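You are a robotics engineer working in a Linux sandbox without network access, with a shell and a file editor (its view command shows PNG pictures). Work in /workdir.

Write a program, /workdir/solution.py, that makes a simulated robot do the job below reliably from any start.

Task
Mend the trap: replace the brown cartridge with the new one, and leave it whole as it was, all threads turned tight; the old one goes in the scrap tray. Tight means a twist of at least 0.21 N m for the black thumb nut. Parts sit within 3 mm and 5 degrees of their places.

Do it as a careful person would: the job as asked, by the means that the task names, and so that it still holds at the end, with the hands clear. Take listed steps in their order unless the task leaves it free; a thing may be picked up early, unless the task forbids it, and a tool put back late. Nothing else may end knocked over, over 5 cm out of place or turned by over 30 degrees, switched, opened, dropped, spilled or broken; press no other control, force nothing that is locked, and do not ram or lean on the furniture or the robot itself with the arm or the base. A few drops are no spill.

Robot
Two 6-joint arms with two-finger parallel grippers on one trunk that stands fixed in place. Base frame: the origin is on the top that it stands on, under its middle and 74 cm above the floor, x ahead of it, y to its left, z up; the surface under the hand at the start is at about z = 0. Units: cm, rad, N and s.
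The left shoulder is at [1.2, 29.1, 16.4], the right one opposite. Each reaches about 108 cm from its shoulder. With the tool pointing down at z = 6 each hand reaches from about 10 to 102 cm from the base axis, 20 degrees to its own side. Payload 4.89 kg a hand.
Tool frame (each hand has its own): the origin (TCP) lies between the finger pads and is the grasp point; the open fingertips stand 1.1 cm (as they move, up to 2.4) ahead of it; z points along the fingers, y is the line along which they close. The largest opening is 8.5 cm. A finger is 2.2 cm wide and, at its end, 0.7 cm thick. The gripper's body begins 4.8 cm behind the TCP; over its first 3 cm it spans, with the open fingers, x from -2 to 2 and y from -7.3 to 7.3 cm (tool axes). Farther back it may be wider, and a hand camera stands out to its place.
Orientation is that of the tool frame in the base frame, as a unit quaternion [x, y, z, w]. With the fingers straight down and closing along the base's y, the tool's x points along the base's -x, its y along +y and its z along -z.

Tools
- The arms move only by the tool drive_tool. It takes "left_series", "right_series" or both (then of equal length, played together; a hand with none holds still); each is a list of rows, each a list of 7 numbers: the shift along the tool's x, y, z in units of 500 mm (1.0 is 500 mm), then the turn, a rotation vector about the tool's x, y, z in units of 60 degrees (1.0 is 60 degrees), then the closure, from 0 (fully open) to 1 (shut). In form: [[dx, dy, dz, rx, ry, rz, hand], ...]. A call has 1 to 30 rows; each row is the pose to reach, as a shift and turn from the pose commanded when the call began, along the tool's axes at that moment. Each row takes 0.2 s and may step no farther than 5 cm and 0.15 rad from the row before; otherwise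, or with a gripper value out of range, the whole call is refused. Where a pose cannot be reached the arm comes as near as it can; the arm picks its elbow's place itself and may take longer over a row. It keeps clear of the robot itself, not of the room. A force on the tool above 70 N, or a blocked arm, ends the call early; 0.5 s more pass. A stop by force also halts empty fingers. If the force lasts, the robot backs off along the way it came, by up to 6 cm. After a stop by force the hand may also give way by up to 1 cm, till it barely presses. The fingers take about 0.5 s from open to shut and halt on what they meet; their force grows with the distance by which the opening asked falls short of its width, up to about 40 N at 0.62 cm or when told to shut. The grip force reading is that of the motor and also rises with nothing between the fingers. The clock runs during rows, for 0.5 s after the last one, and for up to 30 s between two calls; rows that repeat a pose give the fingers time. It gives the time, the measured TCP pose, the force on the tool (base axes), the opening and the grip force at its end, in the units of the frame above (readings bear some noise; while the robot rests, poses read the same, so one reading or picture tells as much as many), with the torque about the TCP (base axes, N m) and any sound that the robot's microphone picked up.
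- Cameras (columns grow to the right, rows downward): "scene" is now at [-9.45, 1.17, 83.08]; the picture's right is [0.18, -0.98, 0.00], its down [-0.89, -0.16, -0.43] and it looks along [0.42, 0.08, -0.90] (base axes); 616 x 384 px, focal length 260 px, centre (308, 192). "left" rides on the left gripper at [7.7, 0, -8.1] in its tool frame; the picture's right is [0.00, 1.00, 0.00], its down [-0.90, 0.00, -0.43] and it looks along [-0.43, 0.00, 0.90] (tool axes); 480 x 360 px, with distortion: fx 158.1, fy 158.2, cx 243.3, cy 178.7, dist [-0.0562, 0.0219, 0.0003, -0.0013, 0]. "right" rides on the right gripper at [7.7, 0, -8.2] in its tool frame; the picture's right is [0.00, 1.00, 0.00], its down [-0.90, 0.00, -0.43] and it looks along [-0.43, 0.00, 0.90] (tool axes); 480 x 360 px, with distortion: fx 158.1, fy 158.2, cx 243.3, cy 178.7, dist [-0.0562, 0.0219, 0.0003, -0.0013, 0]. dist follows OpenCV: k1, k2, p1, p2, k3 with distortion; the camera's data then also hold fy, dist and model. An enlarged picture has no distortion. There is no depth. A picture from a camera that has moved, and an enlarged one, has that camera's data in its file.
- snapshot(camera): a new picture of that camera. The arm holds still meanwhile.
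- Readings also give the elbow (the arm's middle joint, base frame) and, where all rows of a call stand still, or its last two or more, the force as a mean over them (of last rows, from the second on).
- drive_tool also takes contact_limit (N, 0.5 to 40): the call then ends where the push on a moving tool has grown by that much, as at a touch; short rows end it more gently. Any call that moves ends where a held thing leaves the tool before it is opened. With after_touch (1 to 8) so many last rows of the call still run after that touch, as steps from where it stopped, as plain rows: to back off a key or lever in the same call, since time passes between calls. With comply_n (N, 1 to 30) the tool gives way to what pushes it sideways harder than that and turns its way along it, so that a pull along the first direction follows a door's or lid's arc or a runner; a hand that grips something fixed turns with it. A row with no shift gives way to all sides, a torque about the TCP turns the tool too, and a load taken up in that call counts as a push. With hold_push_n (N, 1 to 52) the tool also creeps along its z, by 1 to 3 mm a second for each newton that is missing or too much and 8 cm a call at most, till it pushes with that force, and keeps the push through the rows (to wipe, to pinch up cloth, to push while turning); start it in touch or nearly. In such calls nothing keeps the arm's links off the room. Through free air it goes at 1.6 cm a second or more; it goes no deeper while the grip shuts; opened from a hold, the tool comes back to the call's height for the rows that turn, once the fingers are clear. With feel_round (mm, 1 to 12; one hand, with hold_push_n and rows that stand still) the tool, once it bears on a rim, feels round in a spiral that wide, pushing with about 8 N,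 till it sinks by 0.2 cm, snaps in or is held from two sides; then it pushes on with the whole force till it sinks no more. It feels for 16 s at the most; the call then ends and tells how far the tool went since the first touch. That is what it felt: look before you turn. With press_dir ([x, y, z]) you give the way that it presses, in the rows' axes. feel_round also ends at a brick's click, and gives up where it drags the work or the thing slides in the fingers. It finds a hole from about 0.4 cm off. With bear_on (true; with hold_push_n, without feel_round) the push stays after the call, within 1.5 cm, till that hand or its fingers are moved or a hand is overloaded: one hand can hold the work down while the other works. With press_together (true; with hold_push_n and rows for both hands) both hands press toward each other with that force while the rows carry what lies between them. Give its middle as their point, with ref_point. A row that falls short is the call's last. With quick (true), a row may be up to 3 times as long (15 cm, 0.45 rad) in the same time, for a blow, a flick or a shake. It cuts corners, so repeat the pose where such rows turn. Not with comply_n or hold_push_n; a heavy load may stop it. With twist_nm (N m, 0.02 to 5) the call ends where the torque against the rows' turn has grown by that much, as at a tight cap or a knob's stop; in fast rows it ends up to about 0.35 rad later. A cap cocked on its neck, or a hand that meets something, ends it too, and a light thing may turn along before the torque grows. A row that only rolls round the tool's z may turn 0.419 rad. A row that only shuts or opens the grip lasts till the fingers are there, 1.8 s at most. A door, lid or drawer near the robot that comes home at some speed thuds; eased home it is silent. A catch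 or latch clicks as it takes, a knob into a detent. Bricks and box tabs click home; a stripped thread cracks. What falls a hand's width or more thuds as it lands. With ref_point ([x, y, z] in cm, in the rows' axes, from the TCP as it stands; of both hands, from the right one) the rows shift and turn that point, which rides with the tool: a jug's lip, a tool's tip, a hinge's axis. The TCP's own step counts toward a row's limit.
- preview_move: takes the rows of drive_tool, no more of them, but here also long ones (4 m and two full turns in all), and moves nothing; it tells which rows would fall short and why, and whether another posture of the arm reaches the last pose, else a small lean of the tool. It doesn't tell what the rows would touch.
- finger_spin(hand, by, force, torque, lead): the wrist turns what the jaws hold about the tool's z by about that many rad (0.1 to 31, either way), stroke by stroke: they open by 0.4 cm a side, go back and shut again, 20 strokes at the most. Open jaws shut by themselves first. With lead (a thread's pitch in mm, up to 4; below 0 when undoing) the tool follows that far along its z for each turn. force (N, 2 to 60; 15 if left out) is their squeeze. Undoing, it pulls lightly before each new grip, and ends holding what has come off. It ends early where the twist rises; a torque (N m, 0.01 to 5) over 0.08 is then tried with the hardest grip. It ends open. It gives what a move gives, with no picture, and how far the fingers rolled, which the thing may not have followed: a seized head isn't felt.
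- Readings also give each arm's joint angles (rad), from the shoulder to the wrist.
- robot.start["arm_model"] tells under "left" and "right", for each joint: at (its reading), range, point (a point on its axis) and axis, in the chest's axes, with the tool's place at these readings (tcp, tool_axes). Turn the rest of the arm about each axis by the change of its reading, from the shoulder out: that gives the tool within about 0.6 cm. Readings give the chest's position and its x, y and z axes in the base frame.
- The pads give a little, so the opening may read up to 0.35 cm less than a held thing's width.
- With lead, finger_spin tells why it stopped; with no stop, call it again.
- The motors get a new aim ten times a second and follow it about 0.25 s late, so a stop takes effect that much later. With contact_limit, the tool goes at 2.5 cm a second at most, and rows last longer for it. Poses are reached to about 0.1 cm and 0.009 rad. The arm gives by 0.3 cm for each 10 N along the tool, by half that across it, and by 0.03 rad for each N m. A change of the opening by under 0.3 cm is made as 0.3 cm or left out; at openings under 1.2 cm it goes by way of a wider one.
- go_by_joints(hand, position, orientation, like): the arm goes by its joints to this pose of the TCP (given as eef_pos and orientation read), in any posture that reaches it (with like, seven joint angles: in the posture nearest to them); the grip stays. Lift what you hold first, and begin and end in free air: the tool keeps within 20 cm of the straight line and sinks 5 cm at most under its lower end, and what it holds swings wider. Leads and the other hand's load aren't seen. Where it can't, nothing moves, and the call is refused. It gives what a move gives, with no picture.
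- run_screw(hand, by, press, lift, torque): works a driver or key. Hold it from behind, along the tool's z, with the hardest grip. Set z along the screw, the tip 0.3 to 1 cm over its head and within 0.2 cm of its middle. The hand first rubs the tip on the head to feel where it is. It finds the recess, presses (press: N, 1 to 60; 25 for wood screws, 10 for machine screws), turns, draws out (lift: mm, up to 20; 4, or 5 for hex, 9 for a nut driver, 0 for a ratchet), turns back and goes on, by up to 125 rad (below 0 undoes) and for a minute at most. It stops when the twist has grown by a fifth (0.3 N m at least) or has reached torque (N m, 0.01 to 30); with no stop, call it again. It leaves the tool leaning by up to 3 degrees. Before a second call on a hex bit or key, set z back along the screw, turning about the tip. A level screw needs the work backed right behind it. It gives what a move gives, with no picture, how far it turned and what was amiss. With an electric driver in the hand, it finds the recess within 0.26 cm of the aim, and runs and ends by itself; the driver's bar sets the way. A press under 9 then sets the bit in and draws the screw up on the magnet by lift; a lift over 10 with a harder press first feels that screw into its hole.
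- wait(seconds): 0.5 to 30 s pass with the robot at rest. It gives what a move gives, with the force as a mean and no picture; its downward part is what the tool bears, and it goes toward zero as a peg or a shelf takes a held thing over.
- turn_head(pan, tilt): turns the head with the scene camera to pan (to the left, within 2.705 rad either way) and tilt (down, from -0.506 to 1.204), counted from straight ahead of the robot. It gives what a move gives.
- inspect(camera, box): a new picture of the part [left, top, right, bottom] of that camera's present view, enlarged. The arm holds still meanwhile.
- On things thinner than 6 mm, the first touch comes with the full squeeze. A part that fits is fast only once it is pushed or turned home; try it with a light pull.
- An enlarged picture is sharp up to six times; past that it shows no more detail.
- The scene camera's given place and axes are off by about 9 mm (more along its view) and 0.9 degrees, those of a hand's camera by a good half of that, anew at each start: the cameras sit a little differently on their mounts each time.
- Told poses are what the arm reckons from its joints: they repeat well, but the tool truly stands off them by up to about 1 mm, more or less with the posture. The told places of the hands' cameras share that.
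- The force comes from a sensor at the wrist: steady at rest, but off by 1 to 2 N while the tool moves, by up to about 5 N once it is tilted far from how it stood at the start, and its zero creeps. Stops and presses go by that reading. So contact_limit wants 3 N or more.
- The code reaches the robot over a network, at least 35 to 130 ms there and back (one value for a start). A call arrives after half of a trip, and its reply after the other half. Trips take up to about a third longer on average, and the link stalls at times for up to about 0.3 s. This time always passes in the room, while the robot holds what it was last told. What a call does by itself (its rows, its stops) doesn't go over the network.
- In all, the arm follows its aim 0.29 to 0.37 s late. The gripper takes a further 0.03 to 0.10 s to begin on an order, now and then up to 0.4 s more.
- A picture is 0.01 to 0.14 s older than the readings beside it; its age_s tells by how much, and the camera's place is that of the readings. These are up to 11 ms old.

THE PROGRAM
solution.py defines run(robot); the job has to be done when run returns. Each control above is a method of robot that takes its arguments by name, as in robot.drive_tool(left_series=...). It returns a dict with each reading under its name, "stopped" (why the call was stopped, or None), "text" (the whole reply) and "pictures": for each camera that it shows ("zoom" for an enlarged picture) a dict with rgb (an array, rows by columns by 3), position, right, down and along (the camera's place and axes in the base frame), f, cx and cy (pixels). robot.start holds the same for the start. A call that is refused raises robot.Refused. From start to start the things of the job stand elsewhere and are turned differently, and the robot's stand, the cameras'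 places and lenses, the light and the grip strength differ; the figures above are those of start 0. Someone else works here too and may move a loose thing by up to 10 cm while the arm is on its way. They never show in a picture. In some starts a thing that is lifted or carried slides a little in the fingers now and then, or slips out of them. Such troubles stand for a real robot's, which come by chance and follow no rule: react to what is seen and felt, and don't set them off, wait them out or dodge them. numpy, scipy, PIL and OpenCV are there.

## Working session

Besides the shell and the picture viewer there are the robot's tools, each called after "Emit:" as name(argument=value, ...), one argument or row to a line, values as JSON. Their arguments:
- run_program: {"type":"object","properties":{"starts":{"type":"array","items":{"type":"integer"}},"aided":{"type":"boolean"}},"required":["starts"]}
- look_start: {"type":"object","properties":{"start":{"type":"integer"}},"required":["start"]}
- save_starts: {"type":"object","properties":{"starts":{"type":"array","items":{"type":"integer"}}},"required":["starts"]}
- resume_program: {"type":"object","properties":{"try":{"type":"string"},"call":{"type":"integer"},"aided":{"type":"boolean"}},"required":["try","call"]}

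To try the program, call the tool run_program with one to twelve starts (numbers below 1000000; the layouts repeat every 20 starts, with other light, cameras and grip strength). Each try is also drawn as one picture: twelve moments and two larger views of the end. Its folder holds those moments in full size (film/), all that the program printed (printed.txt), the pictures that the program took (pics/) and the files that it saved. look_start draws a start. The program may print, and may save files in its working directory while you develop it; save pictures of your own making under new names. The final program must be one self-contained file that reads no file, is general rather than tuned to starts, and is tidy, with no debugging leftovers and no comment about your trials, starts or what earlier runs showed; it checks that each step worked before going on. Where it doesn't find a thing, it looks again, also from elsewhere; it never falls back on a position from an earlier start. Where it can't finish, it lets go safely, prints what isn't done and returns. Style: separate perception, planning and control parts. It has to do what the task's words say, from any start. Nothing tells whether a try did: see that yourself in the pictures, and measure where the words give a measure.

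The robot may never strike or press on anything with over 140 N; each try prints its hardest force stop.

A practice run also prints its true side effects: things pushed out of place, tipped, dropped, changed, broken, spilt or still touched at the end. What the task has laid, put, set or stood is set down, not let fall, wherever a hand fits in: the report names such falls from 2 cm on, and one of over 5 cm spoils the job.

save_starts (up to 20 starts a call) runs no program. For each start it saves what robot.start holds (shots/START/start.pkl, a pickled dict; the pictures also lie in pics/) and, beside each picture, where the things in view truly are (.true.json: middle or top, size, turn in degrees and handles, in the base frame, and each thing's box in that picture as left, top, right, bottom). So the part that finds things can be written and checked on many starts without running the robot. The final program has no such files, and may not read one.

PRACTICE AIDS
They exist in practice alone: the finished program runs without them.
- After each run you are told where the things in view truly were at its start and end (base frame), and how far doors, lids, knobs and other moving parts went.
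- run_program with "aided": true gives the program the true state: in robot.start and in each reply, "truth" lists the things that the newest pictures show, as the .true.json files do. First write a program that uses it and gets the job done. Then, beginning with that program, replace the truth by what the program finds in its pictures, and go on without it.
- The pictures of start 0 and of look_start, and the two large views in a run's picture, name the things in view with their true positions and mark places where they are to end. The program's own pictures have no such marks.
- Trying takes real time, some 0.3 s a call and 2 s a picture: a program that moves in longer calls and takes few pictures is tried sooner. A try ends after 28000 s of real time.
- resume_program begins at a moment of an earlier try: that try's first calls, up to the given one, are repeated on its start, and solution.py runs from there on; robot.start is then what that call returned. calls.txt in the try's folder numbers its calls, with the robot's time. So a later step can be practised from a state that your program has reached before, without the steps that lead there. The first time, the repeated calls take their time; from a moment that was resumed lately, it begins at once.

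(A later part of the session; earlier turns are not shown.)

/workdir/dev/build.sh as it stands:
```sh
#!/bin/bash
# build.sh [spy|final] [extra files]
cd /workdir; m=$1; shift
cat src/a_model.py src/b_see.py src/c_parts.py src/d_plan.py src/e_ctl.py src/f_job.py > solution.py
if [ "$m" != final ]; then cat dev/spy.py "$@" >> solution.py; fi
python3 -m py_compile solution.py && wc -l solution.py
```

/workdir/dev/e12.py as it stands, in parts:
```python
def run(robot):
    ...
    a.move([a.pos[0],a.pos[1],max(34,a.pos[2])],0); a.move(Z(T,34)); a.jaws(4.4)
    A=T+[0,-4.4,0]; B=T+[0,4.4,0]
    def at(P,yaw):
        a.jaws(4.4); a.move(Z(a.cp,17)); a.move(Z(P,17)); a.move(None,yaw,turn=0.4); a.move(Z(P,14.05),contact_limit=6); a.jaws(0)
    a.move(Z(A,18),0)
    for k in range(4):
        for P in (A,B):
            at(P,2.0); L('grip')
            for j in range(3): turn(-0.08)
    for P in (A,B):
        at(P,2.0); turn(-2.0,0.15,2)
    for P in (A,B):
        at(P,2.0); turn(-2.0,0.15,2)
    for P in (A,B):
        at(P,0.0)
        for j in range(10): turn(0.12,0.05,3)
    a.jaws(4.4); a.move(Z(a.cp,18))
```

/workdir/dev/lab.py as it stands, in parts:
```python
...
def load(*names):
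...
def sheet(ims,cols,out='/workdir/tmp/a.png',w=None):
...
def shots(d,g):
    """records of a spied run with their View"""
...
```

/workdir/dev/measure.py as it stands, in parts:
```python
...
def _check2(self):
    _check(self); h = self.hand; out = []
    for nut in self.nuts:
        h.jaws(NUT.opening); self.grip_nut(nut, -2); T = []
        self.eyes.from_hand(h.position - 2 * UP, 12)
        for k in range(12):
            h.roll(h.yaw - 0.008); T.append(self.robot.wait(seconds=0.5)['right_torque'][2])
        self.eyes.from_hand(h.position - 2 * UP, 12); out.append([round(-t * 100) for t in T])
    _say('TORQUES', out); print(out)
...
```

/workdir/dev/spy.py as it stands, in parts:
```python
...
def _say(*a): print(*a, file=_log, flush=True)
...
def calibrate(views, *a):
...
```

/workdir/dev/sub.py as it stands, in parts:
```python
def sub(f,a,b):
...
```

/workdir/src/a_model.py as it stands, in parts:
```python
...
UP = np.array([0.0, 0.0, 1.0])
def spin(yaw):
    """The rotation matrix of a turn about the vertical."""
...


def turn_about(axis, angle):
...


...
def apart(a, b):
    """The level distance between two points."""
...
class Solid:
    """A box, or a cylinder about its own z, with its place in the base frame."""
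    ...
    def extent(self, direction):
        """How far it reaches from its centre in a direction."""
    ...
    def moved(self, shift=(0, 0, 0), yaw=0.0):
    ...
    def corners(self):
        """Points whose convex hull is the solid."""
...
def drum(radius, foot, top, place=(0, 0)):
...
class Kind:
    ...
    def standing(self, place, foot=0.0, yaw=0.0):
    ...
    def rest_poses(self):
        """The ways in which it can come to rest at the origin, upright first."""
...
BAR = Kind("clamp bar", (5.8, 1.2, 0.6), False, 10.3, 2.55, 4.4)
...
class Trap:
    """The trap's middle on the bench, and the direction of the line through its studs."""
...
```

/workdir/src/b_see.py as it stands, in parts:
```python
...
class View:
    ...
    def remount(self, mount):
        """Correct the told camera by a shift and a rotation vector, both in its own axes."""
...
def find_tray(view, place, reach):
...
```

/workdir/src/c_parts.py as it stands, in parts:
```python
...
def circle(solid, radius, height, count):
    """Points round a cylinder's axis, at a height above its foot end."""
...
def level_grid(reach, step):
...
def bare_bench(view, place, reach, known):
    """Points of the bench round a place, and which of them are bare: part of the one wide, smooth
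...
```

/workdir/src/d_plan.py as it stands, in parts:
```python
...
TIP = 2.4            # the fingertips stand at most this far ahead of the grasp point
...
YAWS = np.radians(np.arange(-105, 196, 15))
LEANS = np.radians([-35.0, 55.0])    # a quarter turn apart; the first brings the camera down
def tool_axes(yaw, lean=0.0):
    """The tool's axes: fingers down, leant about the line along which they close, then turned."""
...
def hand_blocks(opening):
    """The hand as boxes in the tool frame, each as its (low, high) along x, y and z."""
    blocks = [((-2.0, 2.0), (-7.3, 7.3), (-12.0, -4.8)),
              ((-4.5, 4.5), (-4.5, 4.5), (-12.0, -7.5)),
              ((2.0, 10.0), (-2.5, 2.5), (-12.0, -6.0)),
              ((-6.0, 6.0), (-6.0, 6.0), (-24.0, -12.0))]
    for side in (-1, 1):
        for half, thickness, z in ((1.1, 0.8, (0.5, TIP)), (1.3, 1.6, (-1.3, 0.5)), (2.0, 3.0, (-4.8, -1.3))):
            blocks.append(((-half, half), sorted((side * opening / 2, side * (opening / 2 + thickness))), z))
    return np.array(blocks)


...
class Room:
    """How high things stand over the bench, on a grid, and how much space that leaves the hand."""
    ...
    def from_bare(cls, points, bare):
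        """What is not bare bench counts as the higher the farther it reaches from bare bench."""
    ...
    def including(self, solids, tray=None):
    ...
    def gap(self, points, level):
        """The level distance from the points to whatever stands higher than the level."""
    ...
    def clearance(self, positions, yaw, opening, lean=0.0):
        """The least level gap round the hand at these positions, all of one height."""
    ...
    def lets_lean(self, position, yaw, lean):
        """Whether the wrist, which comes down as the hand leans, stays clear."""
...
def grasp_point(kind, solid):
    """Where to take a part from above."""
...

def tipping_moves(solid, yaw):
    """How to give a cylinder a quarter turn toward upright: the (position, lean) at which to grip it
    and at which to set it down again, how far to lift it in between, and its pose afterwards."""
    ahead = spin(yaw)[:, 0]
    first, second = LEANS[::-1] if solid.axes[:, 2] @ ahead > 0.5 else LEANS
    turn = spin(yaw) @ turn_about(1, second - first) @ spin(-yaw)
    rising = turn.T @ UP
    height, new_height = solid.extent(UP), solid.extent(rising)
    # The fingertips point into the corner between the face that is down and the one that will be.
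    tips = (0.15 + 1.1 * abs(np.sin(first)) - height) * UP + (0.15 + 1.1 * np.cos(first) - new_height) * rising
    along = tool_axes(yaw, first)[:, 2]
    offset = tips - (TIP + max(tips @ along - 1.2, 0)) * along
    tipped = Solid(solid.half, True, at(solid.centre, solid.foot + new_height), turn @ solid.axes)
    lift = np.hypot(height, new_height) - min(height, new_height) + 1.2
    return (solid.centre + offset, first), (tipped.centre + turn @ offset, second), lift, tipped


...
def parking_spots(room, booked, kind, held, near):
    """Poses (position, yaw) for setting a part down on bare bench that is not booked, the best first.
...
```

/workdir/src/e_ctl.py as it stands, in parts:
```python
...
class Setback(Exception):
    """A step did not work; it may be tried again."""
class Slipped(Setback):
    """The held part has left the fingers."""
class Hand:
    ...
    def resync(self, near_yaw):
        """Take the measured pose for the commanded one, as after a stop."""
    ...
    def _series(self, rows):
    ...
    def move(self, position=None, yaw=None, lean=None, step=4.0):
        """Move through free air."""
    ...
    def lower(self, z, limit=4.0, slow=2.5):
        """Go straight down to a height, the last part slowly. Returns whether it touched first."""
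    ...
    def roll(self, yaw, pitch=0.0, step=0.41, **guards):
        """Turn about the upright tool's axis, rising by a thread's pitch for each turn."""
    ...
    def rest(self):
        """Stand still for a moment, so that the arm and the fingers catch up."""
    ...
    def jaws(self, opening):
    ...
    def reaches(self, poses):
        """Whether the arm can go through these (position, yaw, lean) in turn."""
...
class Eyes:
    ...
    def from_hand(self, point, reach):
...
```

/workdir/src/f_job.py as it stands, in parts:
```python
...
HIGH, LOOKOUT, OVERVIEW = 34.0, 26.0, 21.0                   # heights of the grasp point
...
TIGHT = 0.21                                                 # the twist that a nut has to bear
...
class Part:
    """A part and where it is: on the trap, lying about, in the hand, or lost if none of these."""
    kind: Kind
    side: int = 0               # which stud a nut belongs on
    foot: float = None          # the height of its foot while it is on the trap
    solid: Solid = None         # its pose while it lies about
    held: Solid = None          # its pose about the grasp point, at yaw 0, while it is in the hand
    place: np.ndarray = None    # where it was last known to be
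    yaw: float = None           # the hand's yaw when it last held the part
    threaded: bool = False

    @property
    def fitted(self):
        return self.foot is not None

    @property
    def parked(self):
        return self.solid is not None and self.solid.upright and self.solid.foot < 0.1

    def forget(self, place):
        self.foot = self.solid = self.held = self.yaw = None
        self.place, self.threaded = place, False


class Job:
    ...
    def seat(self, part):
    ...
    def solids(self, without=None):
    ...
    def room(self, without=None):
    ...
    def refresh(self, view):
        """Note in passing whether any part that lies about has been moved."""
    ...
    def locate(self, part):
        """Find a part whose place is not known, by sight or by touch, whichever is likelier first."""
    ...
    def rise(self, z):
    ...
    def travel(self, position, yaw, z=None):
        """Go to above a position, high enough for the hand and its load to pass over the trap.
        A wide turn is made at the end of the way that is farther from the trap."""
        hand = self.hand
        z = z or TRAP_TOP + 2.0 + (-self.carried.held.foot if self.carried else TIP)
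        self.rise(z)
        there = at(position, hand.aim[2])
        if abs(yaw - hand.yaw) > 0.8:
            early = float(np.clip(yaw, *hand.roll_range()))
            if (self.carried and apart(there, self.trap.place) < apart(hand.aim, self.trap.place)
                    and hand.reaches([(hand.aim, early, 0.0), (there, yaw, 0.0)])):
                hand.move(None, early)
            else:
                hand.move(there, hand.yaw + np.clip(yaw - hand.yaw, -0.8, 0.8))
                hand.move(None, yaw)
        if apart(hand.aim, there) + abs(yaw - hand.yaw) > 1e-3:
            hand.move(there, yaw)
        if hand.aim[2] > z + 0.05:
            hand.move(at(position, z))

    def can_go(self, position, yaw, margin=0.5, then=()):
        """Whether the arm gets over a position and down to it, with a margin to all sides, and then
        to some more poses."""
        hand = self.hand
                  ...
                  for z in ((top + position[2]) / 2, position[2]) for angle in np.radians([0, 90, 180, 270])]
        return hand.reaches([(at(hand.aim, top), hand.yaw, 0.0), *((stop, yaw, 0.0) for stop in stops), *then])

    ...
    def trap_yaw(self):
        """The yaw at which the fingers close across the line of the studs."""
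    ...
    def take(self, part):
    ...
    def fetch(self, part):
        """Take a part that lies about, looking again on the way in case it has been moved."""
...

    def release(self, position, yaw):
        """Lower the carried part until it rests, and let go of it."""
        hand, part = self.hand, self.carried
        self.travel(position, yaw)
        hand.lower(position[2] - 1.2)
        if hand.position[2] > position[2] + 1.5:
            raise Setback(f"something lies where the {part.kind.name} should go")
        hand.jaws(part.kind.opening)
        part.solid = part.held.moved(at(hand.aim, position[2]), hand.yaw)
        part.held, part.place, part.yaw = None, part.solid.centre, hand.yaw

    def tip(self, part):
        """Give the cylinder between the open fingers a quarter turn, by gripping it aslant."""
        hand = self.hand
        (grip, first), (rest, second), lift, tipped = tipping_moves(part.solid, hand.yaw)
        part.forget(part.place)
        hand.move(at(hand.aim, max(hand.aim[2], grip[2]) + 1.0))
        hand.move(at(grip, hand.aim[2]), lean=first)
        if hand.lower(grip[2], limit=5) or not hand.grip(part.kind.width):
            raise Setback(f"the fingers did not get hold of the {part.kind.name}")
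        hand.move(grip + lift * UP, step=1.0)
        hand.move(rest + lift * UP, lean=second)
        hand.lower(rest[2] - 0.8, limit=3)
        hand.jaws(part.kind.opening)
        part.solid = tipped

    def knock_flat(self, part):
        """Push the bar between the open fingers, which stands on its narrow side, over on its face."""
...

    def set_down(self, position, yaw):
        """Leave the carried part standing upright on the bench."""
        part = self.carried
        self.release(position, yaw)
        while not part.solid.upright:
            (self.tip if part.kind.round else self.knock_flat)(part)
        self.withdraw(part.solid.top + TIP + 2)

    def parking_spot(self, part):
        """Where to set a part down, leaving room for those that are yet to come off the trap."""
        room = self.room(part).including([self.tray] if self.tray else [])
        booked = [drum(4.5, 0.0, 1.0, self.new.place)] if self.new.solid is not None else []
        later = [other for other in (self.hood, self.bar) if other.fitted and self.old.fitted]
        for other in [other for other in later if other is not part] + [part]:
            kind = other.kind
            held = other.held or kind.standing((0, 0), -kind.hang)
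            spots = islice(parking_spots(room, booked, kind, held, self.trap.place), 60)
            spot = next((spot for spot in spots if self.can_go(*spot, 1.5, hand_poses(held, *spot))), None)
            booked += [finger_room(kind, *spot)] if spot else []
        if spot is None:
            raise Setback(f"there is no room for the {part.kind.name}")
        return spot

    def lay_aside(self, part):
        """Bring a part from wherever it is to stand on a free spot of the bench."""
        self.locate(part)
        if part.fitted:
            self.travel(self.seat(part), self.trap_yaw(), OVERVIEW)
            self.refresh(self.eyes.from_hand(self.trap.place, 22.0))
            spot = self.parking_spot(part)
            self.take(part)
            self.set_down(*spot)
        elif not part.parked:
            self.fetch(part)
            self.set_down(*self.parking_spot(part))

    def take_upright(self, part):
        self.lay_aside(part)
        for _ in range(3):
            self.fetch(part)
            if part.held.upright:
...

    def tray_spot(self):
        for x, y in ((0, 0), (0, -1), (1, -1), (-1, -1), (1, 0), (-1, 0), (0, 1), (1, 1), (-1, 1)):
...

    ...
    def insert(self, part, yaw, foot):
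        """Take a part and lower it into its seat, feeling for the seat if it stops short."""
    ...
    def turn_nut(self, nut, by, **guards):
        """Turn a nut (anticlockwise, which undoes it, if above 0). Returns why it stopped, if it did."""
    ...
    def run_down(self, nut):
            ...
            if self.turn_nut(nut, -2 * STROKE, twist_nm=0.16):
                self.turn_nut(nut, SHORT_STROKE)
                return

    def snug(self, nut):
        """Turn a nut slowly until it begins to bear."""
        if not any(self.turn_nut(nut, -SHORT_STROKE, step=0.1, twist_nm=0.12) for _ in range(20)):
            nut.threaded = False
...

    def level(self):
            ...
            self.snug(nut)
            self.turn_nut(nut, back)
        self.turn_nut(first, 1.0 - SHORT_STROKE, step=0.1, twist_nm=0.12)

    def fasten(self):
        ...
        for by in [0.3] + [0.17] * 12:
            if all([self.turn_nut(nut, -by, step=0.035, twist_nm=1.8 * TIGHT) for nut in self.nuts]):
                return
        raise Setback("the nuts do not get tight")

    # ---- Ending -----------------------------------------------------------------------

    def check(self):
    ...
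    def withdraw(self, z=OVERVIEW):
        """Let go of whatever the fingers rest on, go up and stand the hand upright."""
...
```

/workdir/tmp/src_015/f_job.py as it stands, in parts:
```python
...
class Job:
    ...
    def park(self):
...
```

```bash
cd /workdir; cat > tmp/park.py <<'E'
import sys; sys.path.insert(0,'dev'); from lab import *
import time
g=load(*ALL); globals().update({k:v for k,v in g.items() if not k.startswith('__')})
def job_of(d):
    R=shots(d,g); r0=R[0]; last=[r for r in R if r['trap']][0]
    J=Job.__new__(Job); J.nuts=[Part(NUT,s,NUT.seat) for s in (-1,1)]; J.bar,J.hood,J.old=(Part(k,0,k.seat) for k in (BAR,HOOD,OLD)); J.new=Part(NEW); J.parts=[*J.nuts,J.bar,J.hood,J.old,J.new]
    J.trap=Trap(at(last['trap'],0),last['trap'][2]); sc=r0['view']()
    m=calibrate([sc],J.trap,SCENE_MOUNT_ERROR,[1e-4]*3)[0]; sc.remount(m); J.tray=find_tray(sc,WORKPLACE,WORK_REACH)
    c=[x for x in r0['truth'] if x['name']=='new cartridge'][0]['centre']; J.new.solid=NEW.standing(c); J.new.place=np.array(c)
    J.bench=Room.from_bare(*bare_bench(sc,WORKPLACE,WORK_REACH,J.solids()+[J.tray])); return J
def draw(J,room,marks=()):
    im=cv2.applyColorMap(np.uint8(np.clip(room.heights*9+40*(room.heights>0),0,255)),cv2.COLORMAP_VIRIDIS)[:,:,::-1]; im=cv2.resize(im,None,fx=2,fy=2,interpolation=0)
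    for p,yaw,col in marks:
        u=lambda p: tuple(int(v) for v in ((p[:2]-room.corner)*4)[::-1])
        cv2.circle(im,u(p),2,col,-1); cv2.line(im,u(p),u(p+2*spin(yaw)[:,0]),col,1)
    return im[::-1,::-1].copy()
if __name__=='__main__':
    ims=[]
    for d in sys.argv[1:]:
        J=job_of(d); J.nuts[0].foot=None; room=J.room(J.nuts[0]).including([J.tray]); out=[]
        for kind in (NUT,HOOD,NEW):
            marks=[]
            for i,pose in enumerate(kind.rest_poses()[:4]):
                pose=pose.moved(yaw=0); held=pose.moved(-grasp_point(kind,pose)); t=time.time()
                S=list(islice(parking_spots(room,[],kind,held,J.trap.place),60)); out.append(f'{kind.name[:3]}{i}:{len(S)}({time.time()-t:.0f}s)')
                if i: marks+=[(p,y,[(255,0,0),(255,255,255),(255,128,0)][i-1]) for p,y in S]
            ims.append(draw(J,room,marks))
        print(d,*out)
    sheet(ims,3 if len(ims)<4 else 6)
E
python3 tmp/park.py runs/018_start22 runs/018_start20 runs/019_start27 2>&1 | tail -3; python3 tmp/park.py runs/018_start22 runs/018_start20 runs/017_start7 runs/018_start25 2>&1 | tail -5; ls runs | grep -E "^01[57]" | tr '\n' ' '
```

```text
    fs=sorted(glob.glob(d+'/pics/*_zoom.png')); R=[json.loads(l) for l in open(d+'/pics.jsonl')]; fs=fs[len(fs)-len(R):]
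                                                                          ~~~~^^^^^^^^^^^^^^^^^
FileNotFoundError: [Errno 2] No such file or directory: 'runs/019_start27/pics.jsonl'
runs/018_start22 thu0:60(0s) thu1:0(1s) thu2:0(0s) thu3:0(0s) hoo0:60(0s) hoo1:0(1s) hoo2:0(0s) hoo3:0(0s) new0:60(0s) new1:0(1s) new2:0(0s) new3:0(0s)
runs/018_start20 thu0:60(0s) thu1:1(1s) thu2:1(0s) thu3:1(0s) hoo0:60(0s) hoo1:0(0s) hoo2:0(0s) hoo3:0(0s) new0:60(0s) new1:0(0s) new2:0(0s) new3:0(0s)
runs/017_start7 thu0:60(0s) thu1:0(1s) thu2:0(0s) thu3:0(0s) hoo0:60(0s) hoo1:0(0s) hoo2:0(0s) hoo3:0(0s) new0:60(0s) new1:0(0s) new2:0(0s) new3:0(0s)
runs/018_start25 thu0:60(0s) thu1:3(1s) thu2:2(0s) thu3:3(0s) hoo0:60(0s) hoo1:4(1s) hoo2:3(0s) hoo3:4(0s) new0:60(0s) new1:3(1s) new2:3(0s) new3:3(0s)
015_start10 015_start11 015_start12 015_start14 015_start15 015_start17 015_start2 015_start3 015_start5 015_start6 015_start8 015_start9 017_start0 017_start1 017_start13 017_start14 017_start16 017_start19 017_start2 017_start3 017_start4 017_start5 017_start6 017_start7 
```

View /workdir/tmp/a.png

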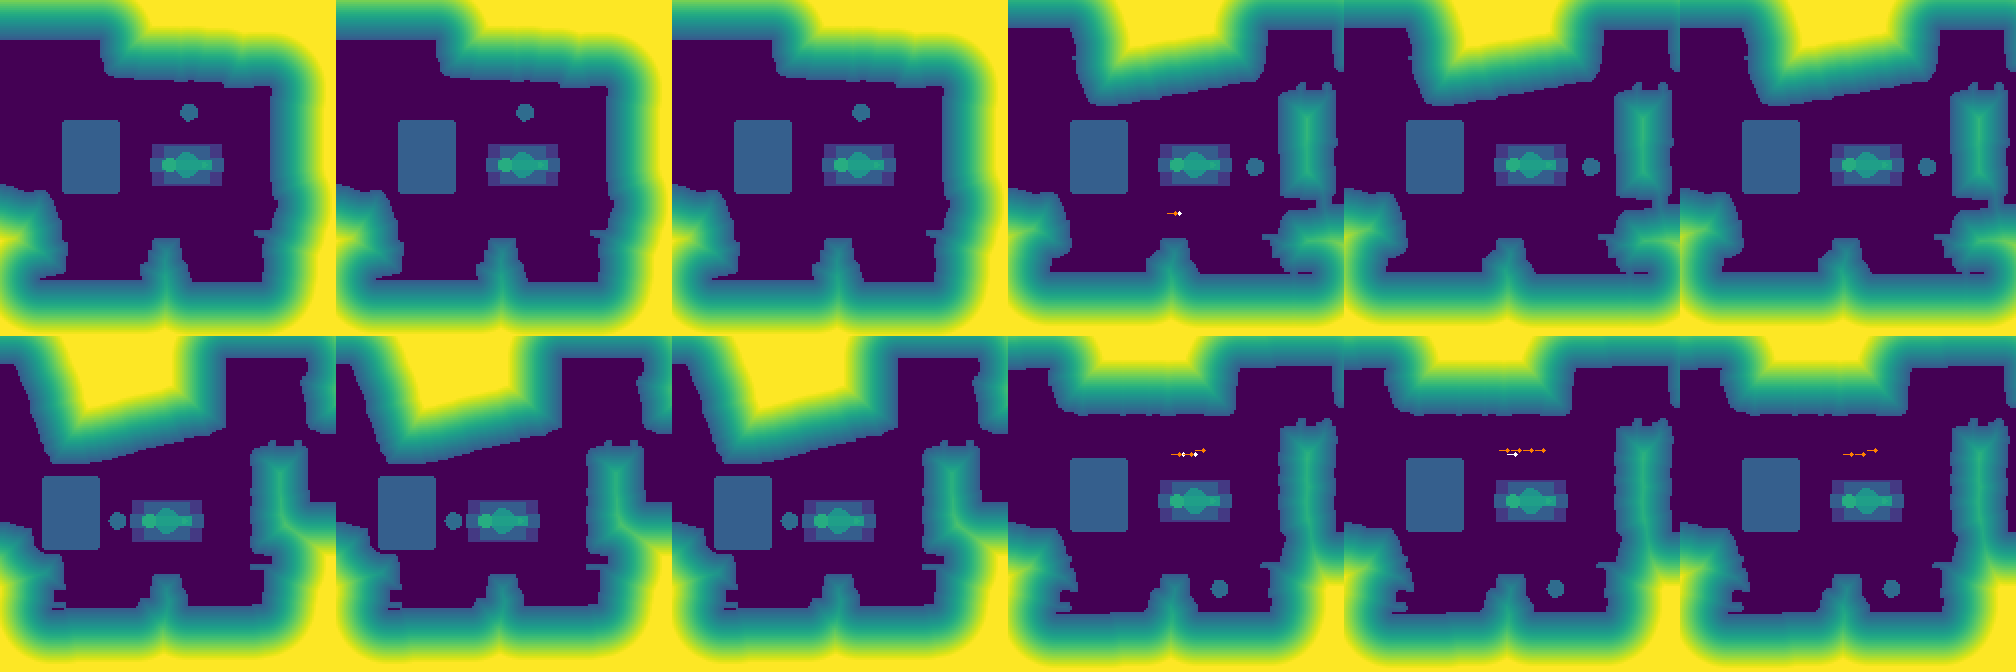

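View /workdir/runs/018_start22/pics/008_zoom.png

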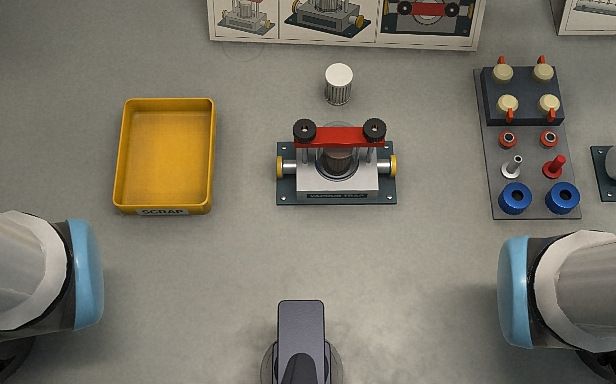

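```bash
cd /workdir; cat > tmp/park2.py <<'E'
from park import *
ims=[]
for d in sys.argv[1:]:
    J=job_of(d); J.nuts[0].foot=None; room=J.room(J.nuts[0]).including([J.tray]); out=[]
    for kind,z in ((NUT,2.3),(HOOD,4.0)):
      for lean in np.radians([-35,55]):
        spots=level_grid(26.,1.)+at(J.trap.place,z); spots=spots[room.gap(spots,0.)>kind.half[1]+1]; n=m=0; marks=[]
        for yaw in YAWS[1::2]:
            ok=spots[room.clearance(spots,yaw,kind.opening,lean)>0.7]; n+=len(ok)
            ok=[p for p in ok if room.lets_lean(p,yaw,lean)]; m+=len(ok); marks+=[(p,yaw+np.pi*(lean<0),(255,0,0)) for p in ok[::5]]
        out.append(f'{kind.name[:3]}{np.degrees(lean):.0f}:{n}/{m}'); ims.append(draw(J,room,marks))
    print(d,*out)
sheet(ims,4)
E
PYTHONPATH=tmp python3 tmp/park2.py runs/018_start22 runs/018_start20 runs/017_start7 2>&1 | tail -5
```

```text
    import sys; sys.path.insert(0,'dev'); from lab import *
                                          ^^^^^^^^^^^^^^^^^
  File "/workdir/dev/lab.py", line 1, in <module>
    import sys, json, glob, os, numpy as np, cv2
ModuleNotFoundError: No module named 'cv2'
```

View /workdir/tmp/a.png

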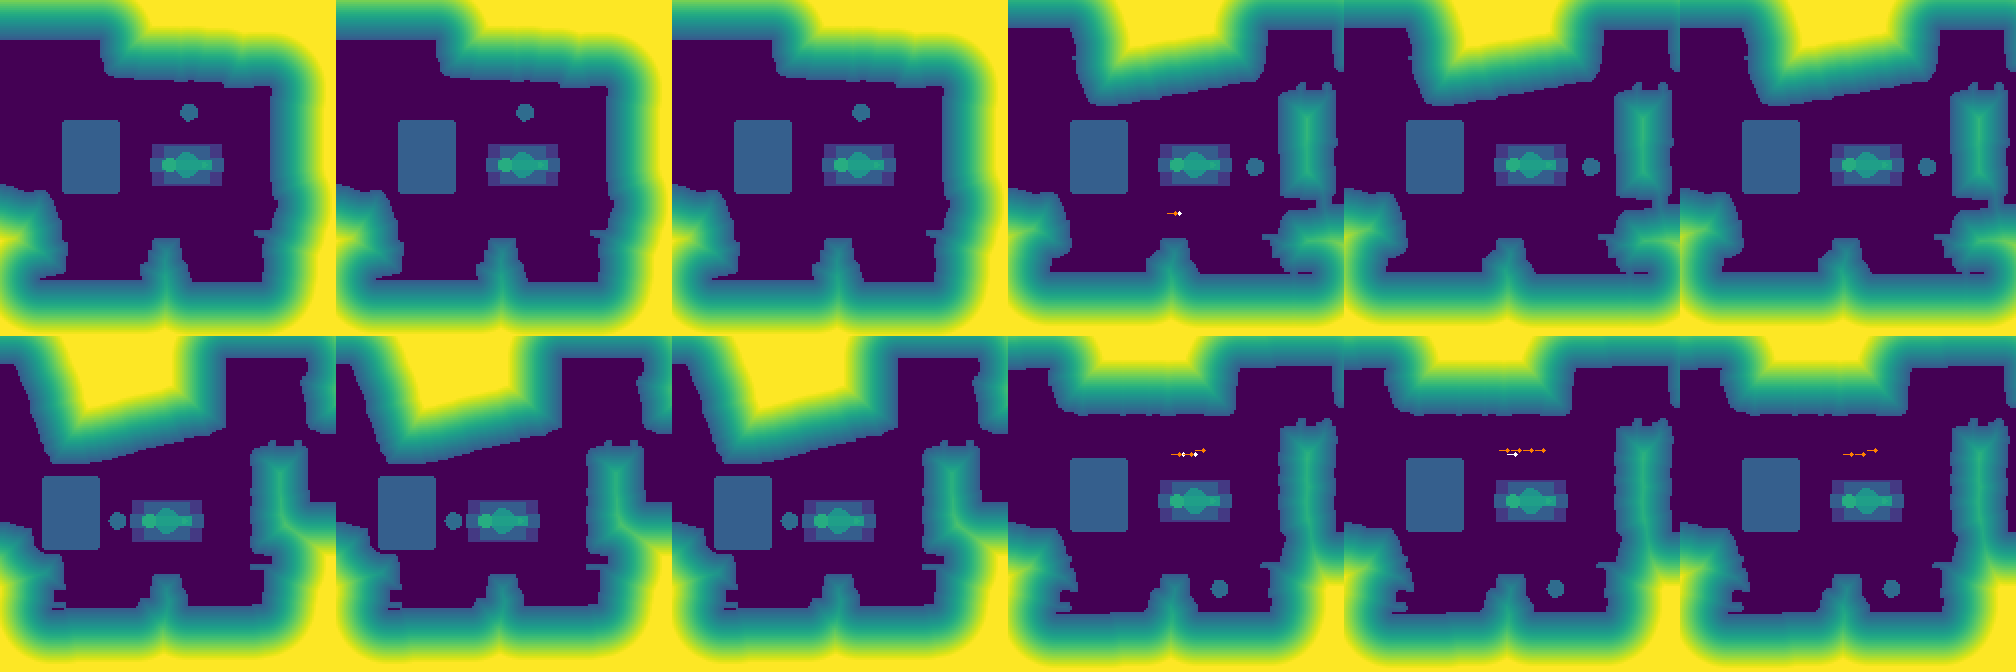

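```bash
cd /workdir; python3 tmp/park2.py runs/018_start22 runs/018_start20 runs/017_start7 2>&1 | tail -5
```

```text
runs/018_start22 thu-35:1275/810 thu55:179/94 hoo-35:1316/959 hoo55:822/594
runs/018_start20 thu-35:1020/717 thu55:132/83 hoo-35:1098/836 hoo55:589/464
runs/017_start7 thu-35:491/261 thu55:12/7 hoo-35:495/335 hoo55:107/92
```

View /workdir/tmp/a.png

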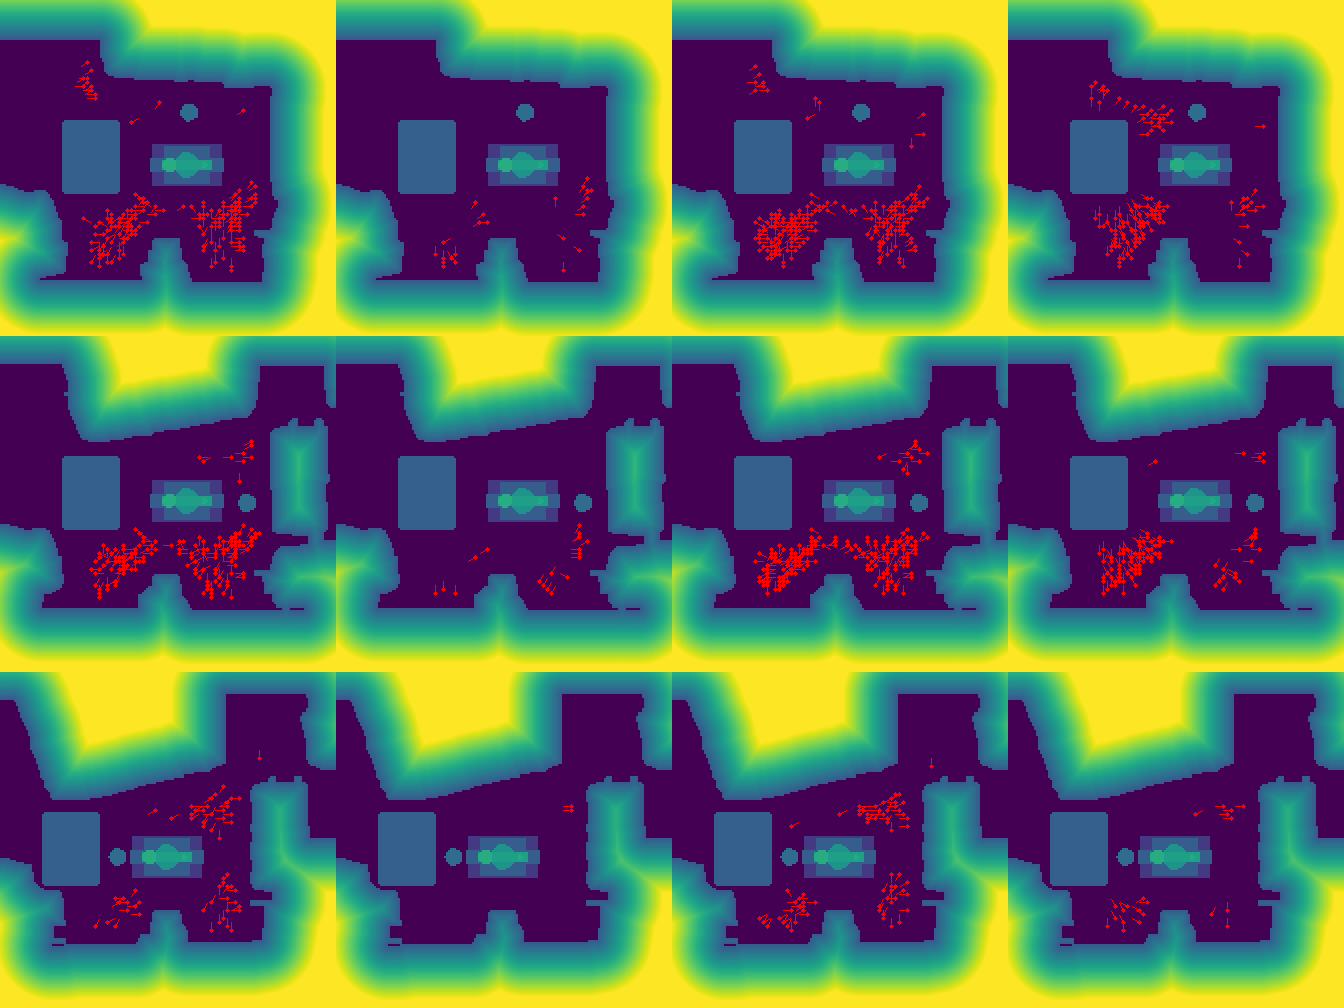

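```bash
cd /workdir; python3 - <<'E'
import json,glob,collections
C=collections.defaultdict(set)
for f in glob.glob('runs/*/pics.jsonl'):
    for l in open(f):
        r=json.loads(l)
        for x in r['truth']:
            if x['tilt']>3 and x['centre'][2]<8 and np.hypot(x['centre'][0]-r['pos'][0],x['centre'][1]-r['pos'][1])+abs(r['pos'][2]-x['centre'][2])>6 if (np:=__import__('numpy')) else 0: C[x['name']].add((f.split('/')[1],x['tilt'],x['centre'][2]))
for k,v in C.items(): print(k,sorted(v))
E
```

```text
black thumb nut [('017_start0', 180, 0.9), ('017_start3', 90, -72.5), ('017_start6', 90, 1.5), ('018_start22', 180, 0.9)]
clear trap hood [('017_start14', 180, 3.5), ('017_start19', 90, 2.9), ('017_start2', 90, 2.9), ('017_start3', 90, -71.1), ('017_start5', 90, 2.9), ('017_start6', 90, 2.9)]
red clamp bar [('017_start14', 19, 2.9), ('017_start19', 18, 2.8), ('017_start2', 18, 2.8), ('017_start3', 19, 2.9), ('017_start5', 19, 2.8), ('017_start6', 19, 2.8)]
brown cartridge [('017_start14', 90, 2.0), ('017_start19', 90, 2.0), ('017_start2', 90, 2.0), ('017_start3', 90, 2.0), ('017_start5', 90, 2.0), ('017_start6', 90, 2.0)]
new cartridge [('017_start14', 90, 2.0), ('017_start19', 90, 2.0), ('017_start3', 90, 2.0), ('017_start5', 90, 2.0), ('017_start6', 90, 2.0)]
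```

```bash
cd /workdir; cat dev/sub.py; python3 - <<'E'
import sys; sys.path.insert(0,'dev'); from sub import sub
P,J='src/d_plan.py','src/f_job.py'
s=open(P).read()
a=s.index("def tipping_moves"); 
s=s[:a]+'''def tipping_grip(solid, yaw):
    """How to give a cylinder a quarter turn toward upright: where and at which lean to grip it,
    at which lean to set it down again, and its pose about the grasp point then, at yaw 0."""
    first, second = LEANS[::-1] if solid.axes[:, 2] @ spin(yaw)[:, 0] > 0.5 else LEANS
    turn = turn_about(1, second - first) @ spin(-yaw)
    # The fingertips point into the corner between the face that is down and the one that will be.
    tips = sum((0.15 + 1.1 * spread - solid.extent(up)) * up
               for up, spread in ((UP, abs(np.sin(first))), (turn.T @ UP, np.cos(first))))
    along = tool_axes(yaw, first)[:, 2]
    offset = tips - (TIP + max(tips @ along - 1.2, 0)) * along
    return solid.centre + offset, first, second, Solid(solid.half, True, -turn @ offset, turn @ solid.axes)


def finger_room(kind, spot, yaw):
    """The piece of bench that a part and the open fingers take up when it is set down."""
    return box(kind.half[0] + 0.5, kind.opening / 2 + 2.0, 0.0, 1.0, spot, yaw)


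def slanted_poses(held, lean, spot, yaw):
    """The leant (position, yaw, lean) of the hand at a spot: to set down a part that is gripped
    aslant, or to grip aslant one that is yet to be tipped."""
    if lean:
        return [(spot, yaw, lean)]
    if held.round and not held.upright:
        grip, first, _, _ = tipping_grip(held.moved(spot, yaw), yaw)
        return [(grip, yaw, first)]
    return []


def parking_spots(room, booked, kind, held, lean, near):
    """Poses (position, yaw) for setting a part down on bare bench that is not booked, the best first.
    held is the part's pose about the grasp point of a hand at this lean and at yaw 0."""
    floor, origin = room.including(booked), -held.foot * UP
    spots = level_grid(26.0, 1.0) + at(near, origin[2])
    spots = spots[floor.gap(spots, 0.0) > kind.half[1] + 1.0]
    cost = np.linalg.norm(spots - near, axis=1) / 12
    yaws = YAWS[1:-1] if slanted_poses(held, lean, origin, 0.0) else YAWS[1::3]
    ranked = []
    for yaw in yaws if len(spots) else ():
        margins = [floor.gap(spots[:, None] + held.moved(yaw=yaw).corners(), 0.0).min(axis=1) - 0.5]
        margins += [room.clearance(spots - origin + position, yaw, kind.opening, slant)
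                    for position, _, slant in [(origin, yaw, 0.0), *slanted_poses(held, lean, origin, yaw)]]
        margin = np.min(margins, axis=0)
        ranked += [(price, spot, float(yaw)) for price, spot, room_left
                   in zip(cost - np.minimum(margin, 2.5), spots, margin) if room_left > 0.7]
    chosen = []
    for _, spot, yaw in sorted(ranked, key=lambda entry: entry[0]):
        if (all(apart(spot, other) > 2.5 or abs(yaw - other_yaw) > 0.7 for other, other_yaw in chosen)
                and all(room.lets_lean(*pose) for pose in slanted_poses(held, lean, spot, yaw))):
            chosen.append((spot, yaw))
            yield spot, yaw
'''
open(P,'w').write(s)
sub(P,'''              ((-4.5, 4.5), (-4.5, 4.5), (-12.0, -7.5)),''','''              ((-4.5, 4.5), (-4.5, 4.5), (-18.0, -7.8)),''')
sub(P,'''((-6.0, 6.0), (-6.0, 6.0), (-24.0, -12.0))]''','''((-6.0, 6.0), (-6.0, 6.0), (-24.0, -18.0))]''')
sub(J,'''    held: Solid = None          # its pose about the grasp point, at yaw 0, while it is in the hand
''','''    held: Solid = None          # its pose about the grasp point, at yaw 0, while it is in the hand
    lean: float = 0.0           # the hand's lean at which it has that pose
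''')
sub(J,'''        self.place, self.threaded = place, False''','''        self.place, self.lean, self.threaded = place, 0.0, False''')
sub(J,'''        self.rise(z)
        there = at(position, hand.aim[2])
''','''        self.rise(z)
        if hand.lean:
            hand.move(lean=0.0)
        there = at(position, hand.aim[2])
''')
sub(J,'''    def can_go(self, position, yaw, margin=0.5, then=()):
        """Whether the arm gets over a position and down to it, with a margin to all sides, and then
        to some more poses."""''','''    def can_go(self, position, yaw, margin=0.5, slanted=()):
        """Whether the arm gets over a position and down to it, with a margin to all sides, and on
        to some leant poses and up from them."""''')
sub(J,'''        return hand.reaches([(at(hand.aim, top), hand.yaw, 0.0), *((stop, yaw, 0.0) for stop in stops), *then])''',
'''        poses = [(at(hand.aim, top), hand.yaw, 0.0)] + [(stop, yaw, 0.0) for stop in stops]
        for point, _, lean in slanted:
            poses += [(point, yaw, lean / 2)] + [(at(point, z), yaw, lean) for z in np.linspace(point[2], top, 4)]
        return hand.reaches(poses)''')
s=open(J).read()
a=s.index("    def release("); b=s.index("    def knock_flat")
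s=s[:a]+'''    def release(self, position, yaw):
        """Lower the carried part until it rests, and let go of it."""
        hand, part = self.hand, self.carried
        self.travel(position, yaw, OVERVIEW if part.lean else None)
        if part.lean:
            hand.move(lean=part.lean)
        hand.lower(position[2] - 1.2)
        if hand.position[2] > position[2] + 1.5:
            raise Setback(f"something lies where the {part.kind.name} should go")
        hand.jaws(part.kind.opening)
        solid, yaw = part.held.moved(at(hand.aim, position[2]), hand.yaw), None if part.lean else hand.yaw
        part.forget(solid.centre)
        part.solid, part.yaw = solid, yaw

    def grip_aslant(self, part):
        """Take the cylinder between the open fingers so that a quarter turn of the hand tips it."""
        hand = self.hand
        grip, first, second, held = tipping_grip(part.solid, hand.yaw)
        part.forget(part.place)
        hand.move(at(hand.aim, max(hand.aim[2], grip[2]) + 1.0))
        hand.move(at(grip, hand.aim[2]), lean=first)
        if hand.lower(grip[2], limit=5) or not hand.grip(part.kind.width):
            raise Setback(f"the fingers did not get hold of the {part.kind.name}")
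        part.held, part.lean = held, second
        self.travel(grip, hand.yaw, OVERVIEW)

'''+s[b:]
a=s.index("    def set_down("); b=s.index("    def tray_spot")
s=s[:a]+'''    def set_down(self, position, yaw):
        """Leave the carried part on the bench; if it is not upright, a quarter turn nearer to that."""
        part = self.carried
        tipped = bool(part.lean)
        self.release(position, yaw)
        if not part.solid.upright and part.kind is BAR:
            self.knock_flat(part)
        elif not part.solid.upright and not tipped:
            self.grip_aslant(part)
            self.release(*self.parking_spot(part))
        self.withdraw(OVERVIEW if self.hand.lean else part.solid.top + TIP + 2)

    def free_spot(self, part, room, booked):
        """The best pose in reach for setting a part down, if there is any."""
        held = part.held or part.kind.standing((0, 0), -part.kind.hang)
        spots = islice(parking_spots(room, booked, part.kind, held, part.lean, self.trap.place), 120)
        return next((spot for spot in spots if self.can_go(*spot, 1.5, slanted_poses(held, part.lean, *spot))), None)

    def parking_spot(self, part):
        """Where to set a part down, if possible leaving room for those that are yet to come off."""
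        room = self.room(part).including([self.tray] if self.tray else [])
        booked = [drum(4.5, 0.0, 1.0, self.new.place)] if self.new.solid is not None else []
        for other in (self.hood, self.bar):
            spot = other is not part and other.fitted and self.old.fitted and self.free_spot(other, room, booked)
            booked += [finger_room(other.kind, *spot)] if spot else []
        spot = self.free_spot(part, room, booked) or self.free_spot(part, room, [])
        if spot is None:
            raise Setback(f"there is no room for the {part.kind.name}")
        return spot

    def lay_aside(self, part):
        """Bring a part from wherever it is to stand on a free spot of the bench."""
        self.locate(part)
        if part.fitted:
            self.travel(self.seat(part), self.trap_yaw(), OVERVIEW)
            self.refresh(self.eyes.from_hand(self.trap.place, 22.0))
            spot = self.parking_spot(part)
            self.take(part)
            self.set_down(*spot)
        elif not part.parked:
            self.take_upright(part)
            self.set_down(*self.parking_spot(part))

    def take_upright(self, part):
        """Get a part into the hand the right way up."""
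        self.locate(part)
        if part.fitted:
            self.lay_aside(part)
        for _ in range(6):
            self.fetch(part)
            if part.held.upright:
                return
            self.set_down(*self.parking_spot(part))
        raise Setback(f"the {part.kind.name} does not stand up")

'''+s[b:]
open(J,'w').write(s)
sub(J,'''            self.turn_nut(nut, back)
''','''            self.turn_nut(nut, back, step=0.1)
''')
sub(J,'''        if not any(self.turn_nut(nut, -SHORT_STROKE, step=0.1, twist_nm=0.12) for _ in range(20)):''','''        if not any(self.turn_nut(nut, -SHORT_STROKE, step=0.085, twist_nm=0.12) for _ in range(20)):''')
sub(J,'''                self.turn_nut(nut, SHORT_STROKE)
''','''                self.turn_nut(nut, SHORT_STROKE, step=0.1)
''')
sub(J,'''            if all([self.turn_nut(nut, -by, step=0.035, twist_nm=1.8 * TIGHT) for nut in self.nuts]):
                return
        raise Setback("the nuts do not get tight")''','''            if all([self.turn_nut(nut, -by, step=0.035, twist_nm=1.8 * TIGHT) for nut in self.nuts]):
                break
        else:
            raise Setback("the nuts do not get tight")
        for nut in self.nuts[::-1]:     # a stop comes at a peak of the twist, so nip them up a little more
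            self.turn_nut(nut, -0.25, step=0.05)''')
E
sed -i "s/'tip', /'grip_aslant', /" dev/spy.py
sed -i 's/parking_spots(room,\[\],kind,held,J.trap.place)/parking_spots(room,[],kind,held,0.0,J.trap.place)/' tmp/park.py
python3 - <<'E'
s=open('/workdir/tmp/park.py').read()
s=s.replace("if i: marks+=","""if i:
                    _,_,second,h2=tipping_grip(pose,0.0); S2=list(islice(parking_spots(room,[],kind,h2,second,J.trap.place),60)); out[-1]+=f'>{len(S2)}'
                if i: marks+=""")
open('/workdir/tmp/park.py','w').write(s)
E
python3 tmp/park.py runs/018_start22 runs/018_start20 runs/017_start7 runs/017_start13 2>&1 | tail -5
```

```text
def sub(f,a,b):
    f='/workdir/src/'+f+'.py' if '/' not in f else f
    s=open(f).read(); assert s.count(a)==1,(f,a,s.count(a)); open(f,'w').write(s.replace(a,b))
runs/018_start22 thu0:60(0s) thu1:60(1s)>23 thu2:13(1s)>60 thu3:60(1s)>23 hoo0:60(0s) hoo1:60(1s)>46 hoo2:42(1s)>60 hoo3:60(1s)>49 new0:60(0s) new1:60(1s)>23 new2:23(1s)>60 new3:60(1s)>25
runs/018_start20 thu0:60(0s) thu1:60(1s)>20 thu2:12(1s)>60 thu3:60(1s)>20 hoo0:60(0s) hoo1:60(1s)>36 hoo2:36(0s)>60 hoo3:60(0s)>36 new0:60(0s) new1:60(1s)>23 new2:22(1s)>60 new3:60(1s)>22
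runs/017_start7 thu0:60(0s) thu1:44(1s)>4 thu2:2(1s)>53 thu3:42(1s)>4 hoo0:60(0s) hoo1:49(0s)>11 hoo2:11(0s)>56 hoo3:41(0s)>13 new0:60(0s) new1:47(0s)>3 new2:4(0s)>55 new3:50(0s)>3
runs/017_start13 thu0:60(0s) thu1:60(1s)>24 thu2:14(1s)>60 thu3:60(1s)>24 hoo0:60(0s) hoo1:60(1s)>50 hoo2:49(1s)>60 hoo3:60(1s)>51 new0:60(0s) new1:60(1s)>23 new2:27(1s)>60 new3:60(1s)>23
```

```bash
cd /workdir; cat > dev/slips.py <<'E'

_dropped = []; _travel = Job.travel
def _travel2(self, *a, **k):
    part, h = self.carried, self.hand
    if not hasattr(self, 'rng'):
        self.rng = np.random.default_rng(int(abs(self.robot.start['pictures']['scene']['rgb'][::7, ::7].astype(float).sum())) % 100000)
        self.victims = [self.parts[i] for i in self.rng.choice(6, _DROPS, replace=False, p=_ODDS)]
    if part in self.victims and part not in _dropped and not part.lean:
        _dropped.append(part); self.rise(OVERVIEW)
        room = self.room(part).including([self.tray]); lean = self.rng.choice([0.8, 1.0, 1.2]); z = 9.0 if part.kind is not BAR else 11.0
        held = part.kind.standing((0, 0), -z)
        spot = next((s for s in islice(parking_spots(room, [], part.kind, held, lean, self.trap.place), 60) if self.can_go(*s, 1.0, [(*s, lean)])), None)
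        if spot:
            _say('DROP', part.kind.name, lean, spot)
            _travel(self, spot[0], spot[1], OVERVIEW); h.move(lean=lean); h.lower(z, slow=0); h.jaws(8.5); h.move(at(h.aim, 15)); h.move(lean=0.0); h.jaws(0)
            raise Slipped('injected')
    return _travel(self, *a, **k)
Job.travel = _travel2
_DROPS, _ODDS = 4, [0.2, 0.2, 0.1, 0.2, 0.1, 0.2]
E
python3 - <<'E'
s=open('/workdir/dev/measure.py').read()
s=s.replace("range(12)","range(3)").replace("h.roll(h.yaw - 0.008); T.append(self.robot.wait(seconds=0.5)['right_torque'][2])","T.append(h.robot.drive_tool(**h._series([(np.zeros(3), UP * 0.04), (np.zeros(3), UP * 0.08)]))['right_torque'][2]); h.rest(); h.resync(h.yaw)").replace("round(-t * 100)","round(t * 100)")
open('/workdir/dev/measure.py','w').write(s)
E
cat dev/measure.py; dev/build.sh spy dev/measure.py dev/slips.py
```

```text
_check = Job.check
def _check2(self):
    _check(self); h = self.hand; out = []
    for nut in self.nuts:
        h.jaws(NUT.opening); self.grip_nut(nut, -2); T = []
        self.eyes.from_hand(h.position - 2 * UP, 12)
        for k in range(3):
            T.append(h.robot.drive_tool(**h._series([(np.zeros(3), UP * 0.04), (np.zeros(3), UP * 0.08)]))['right_torque'][2]); h.rest(); h.resync(h.yaw)
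        self.eyes.from_hand(h.position - 2 * UP, 12); out.append([round(t * 100) for t in T])
    _say('TORQUES', out); print(out)
Job.check = _check2
1850 solution.py
```

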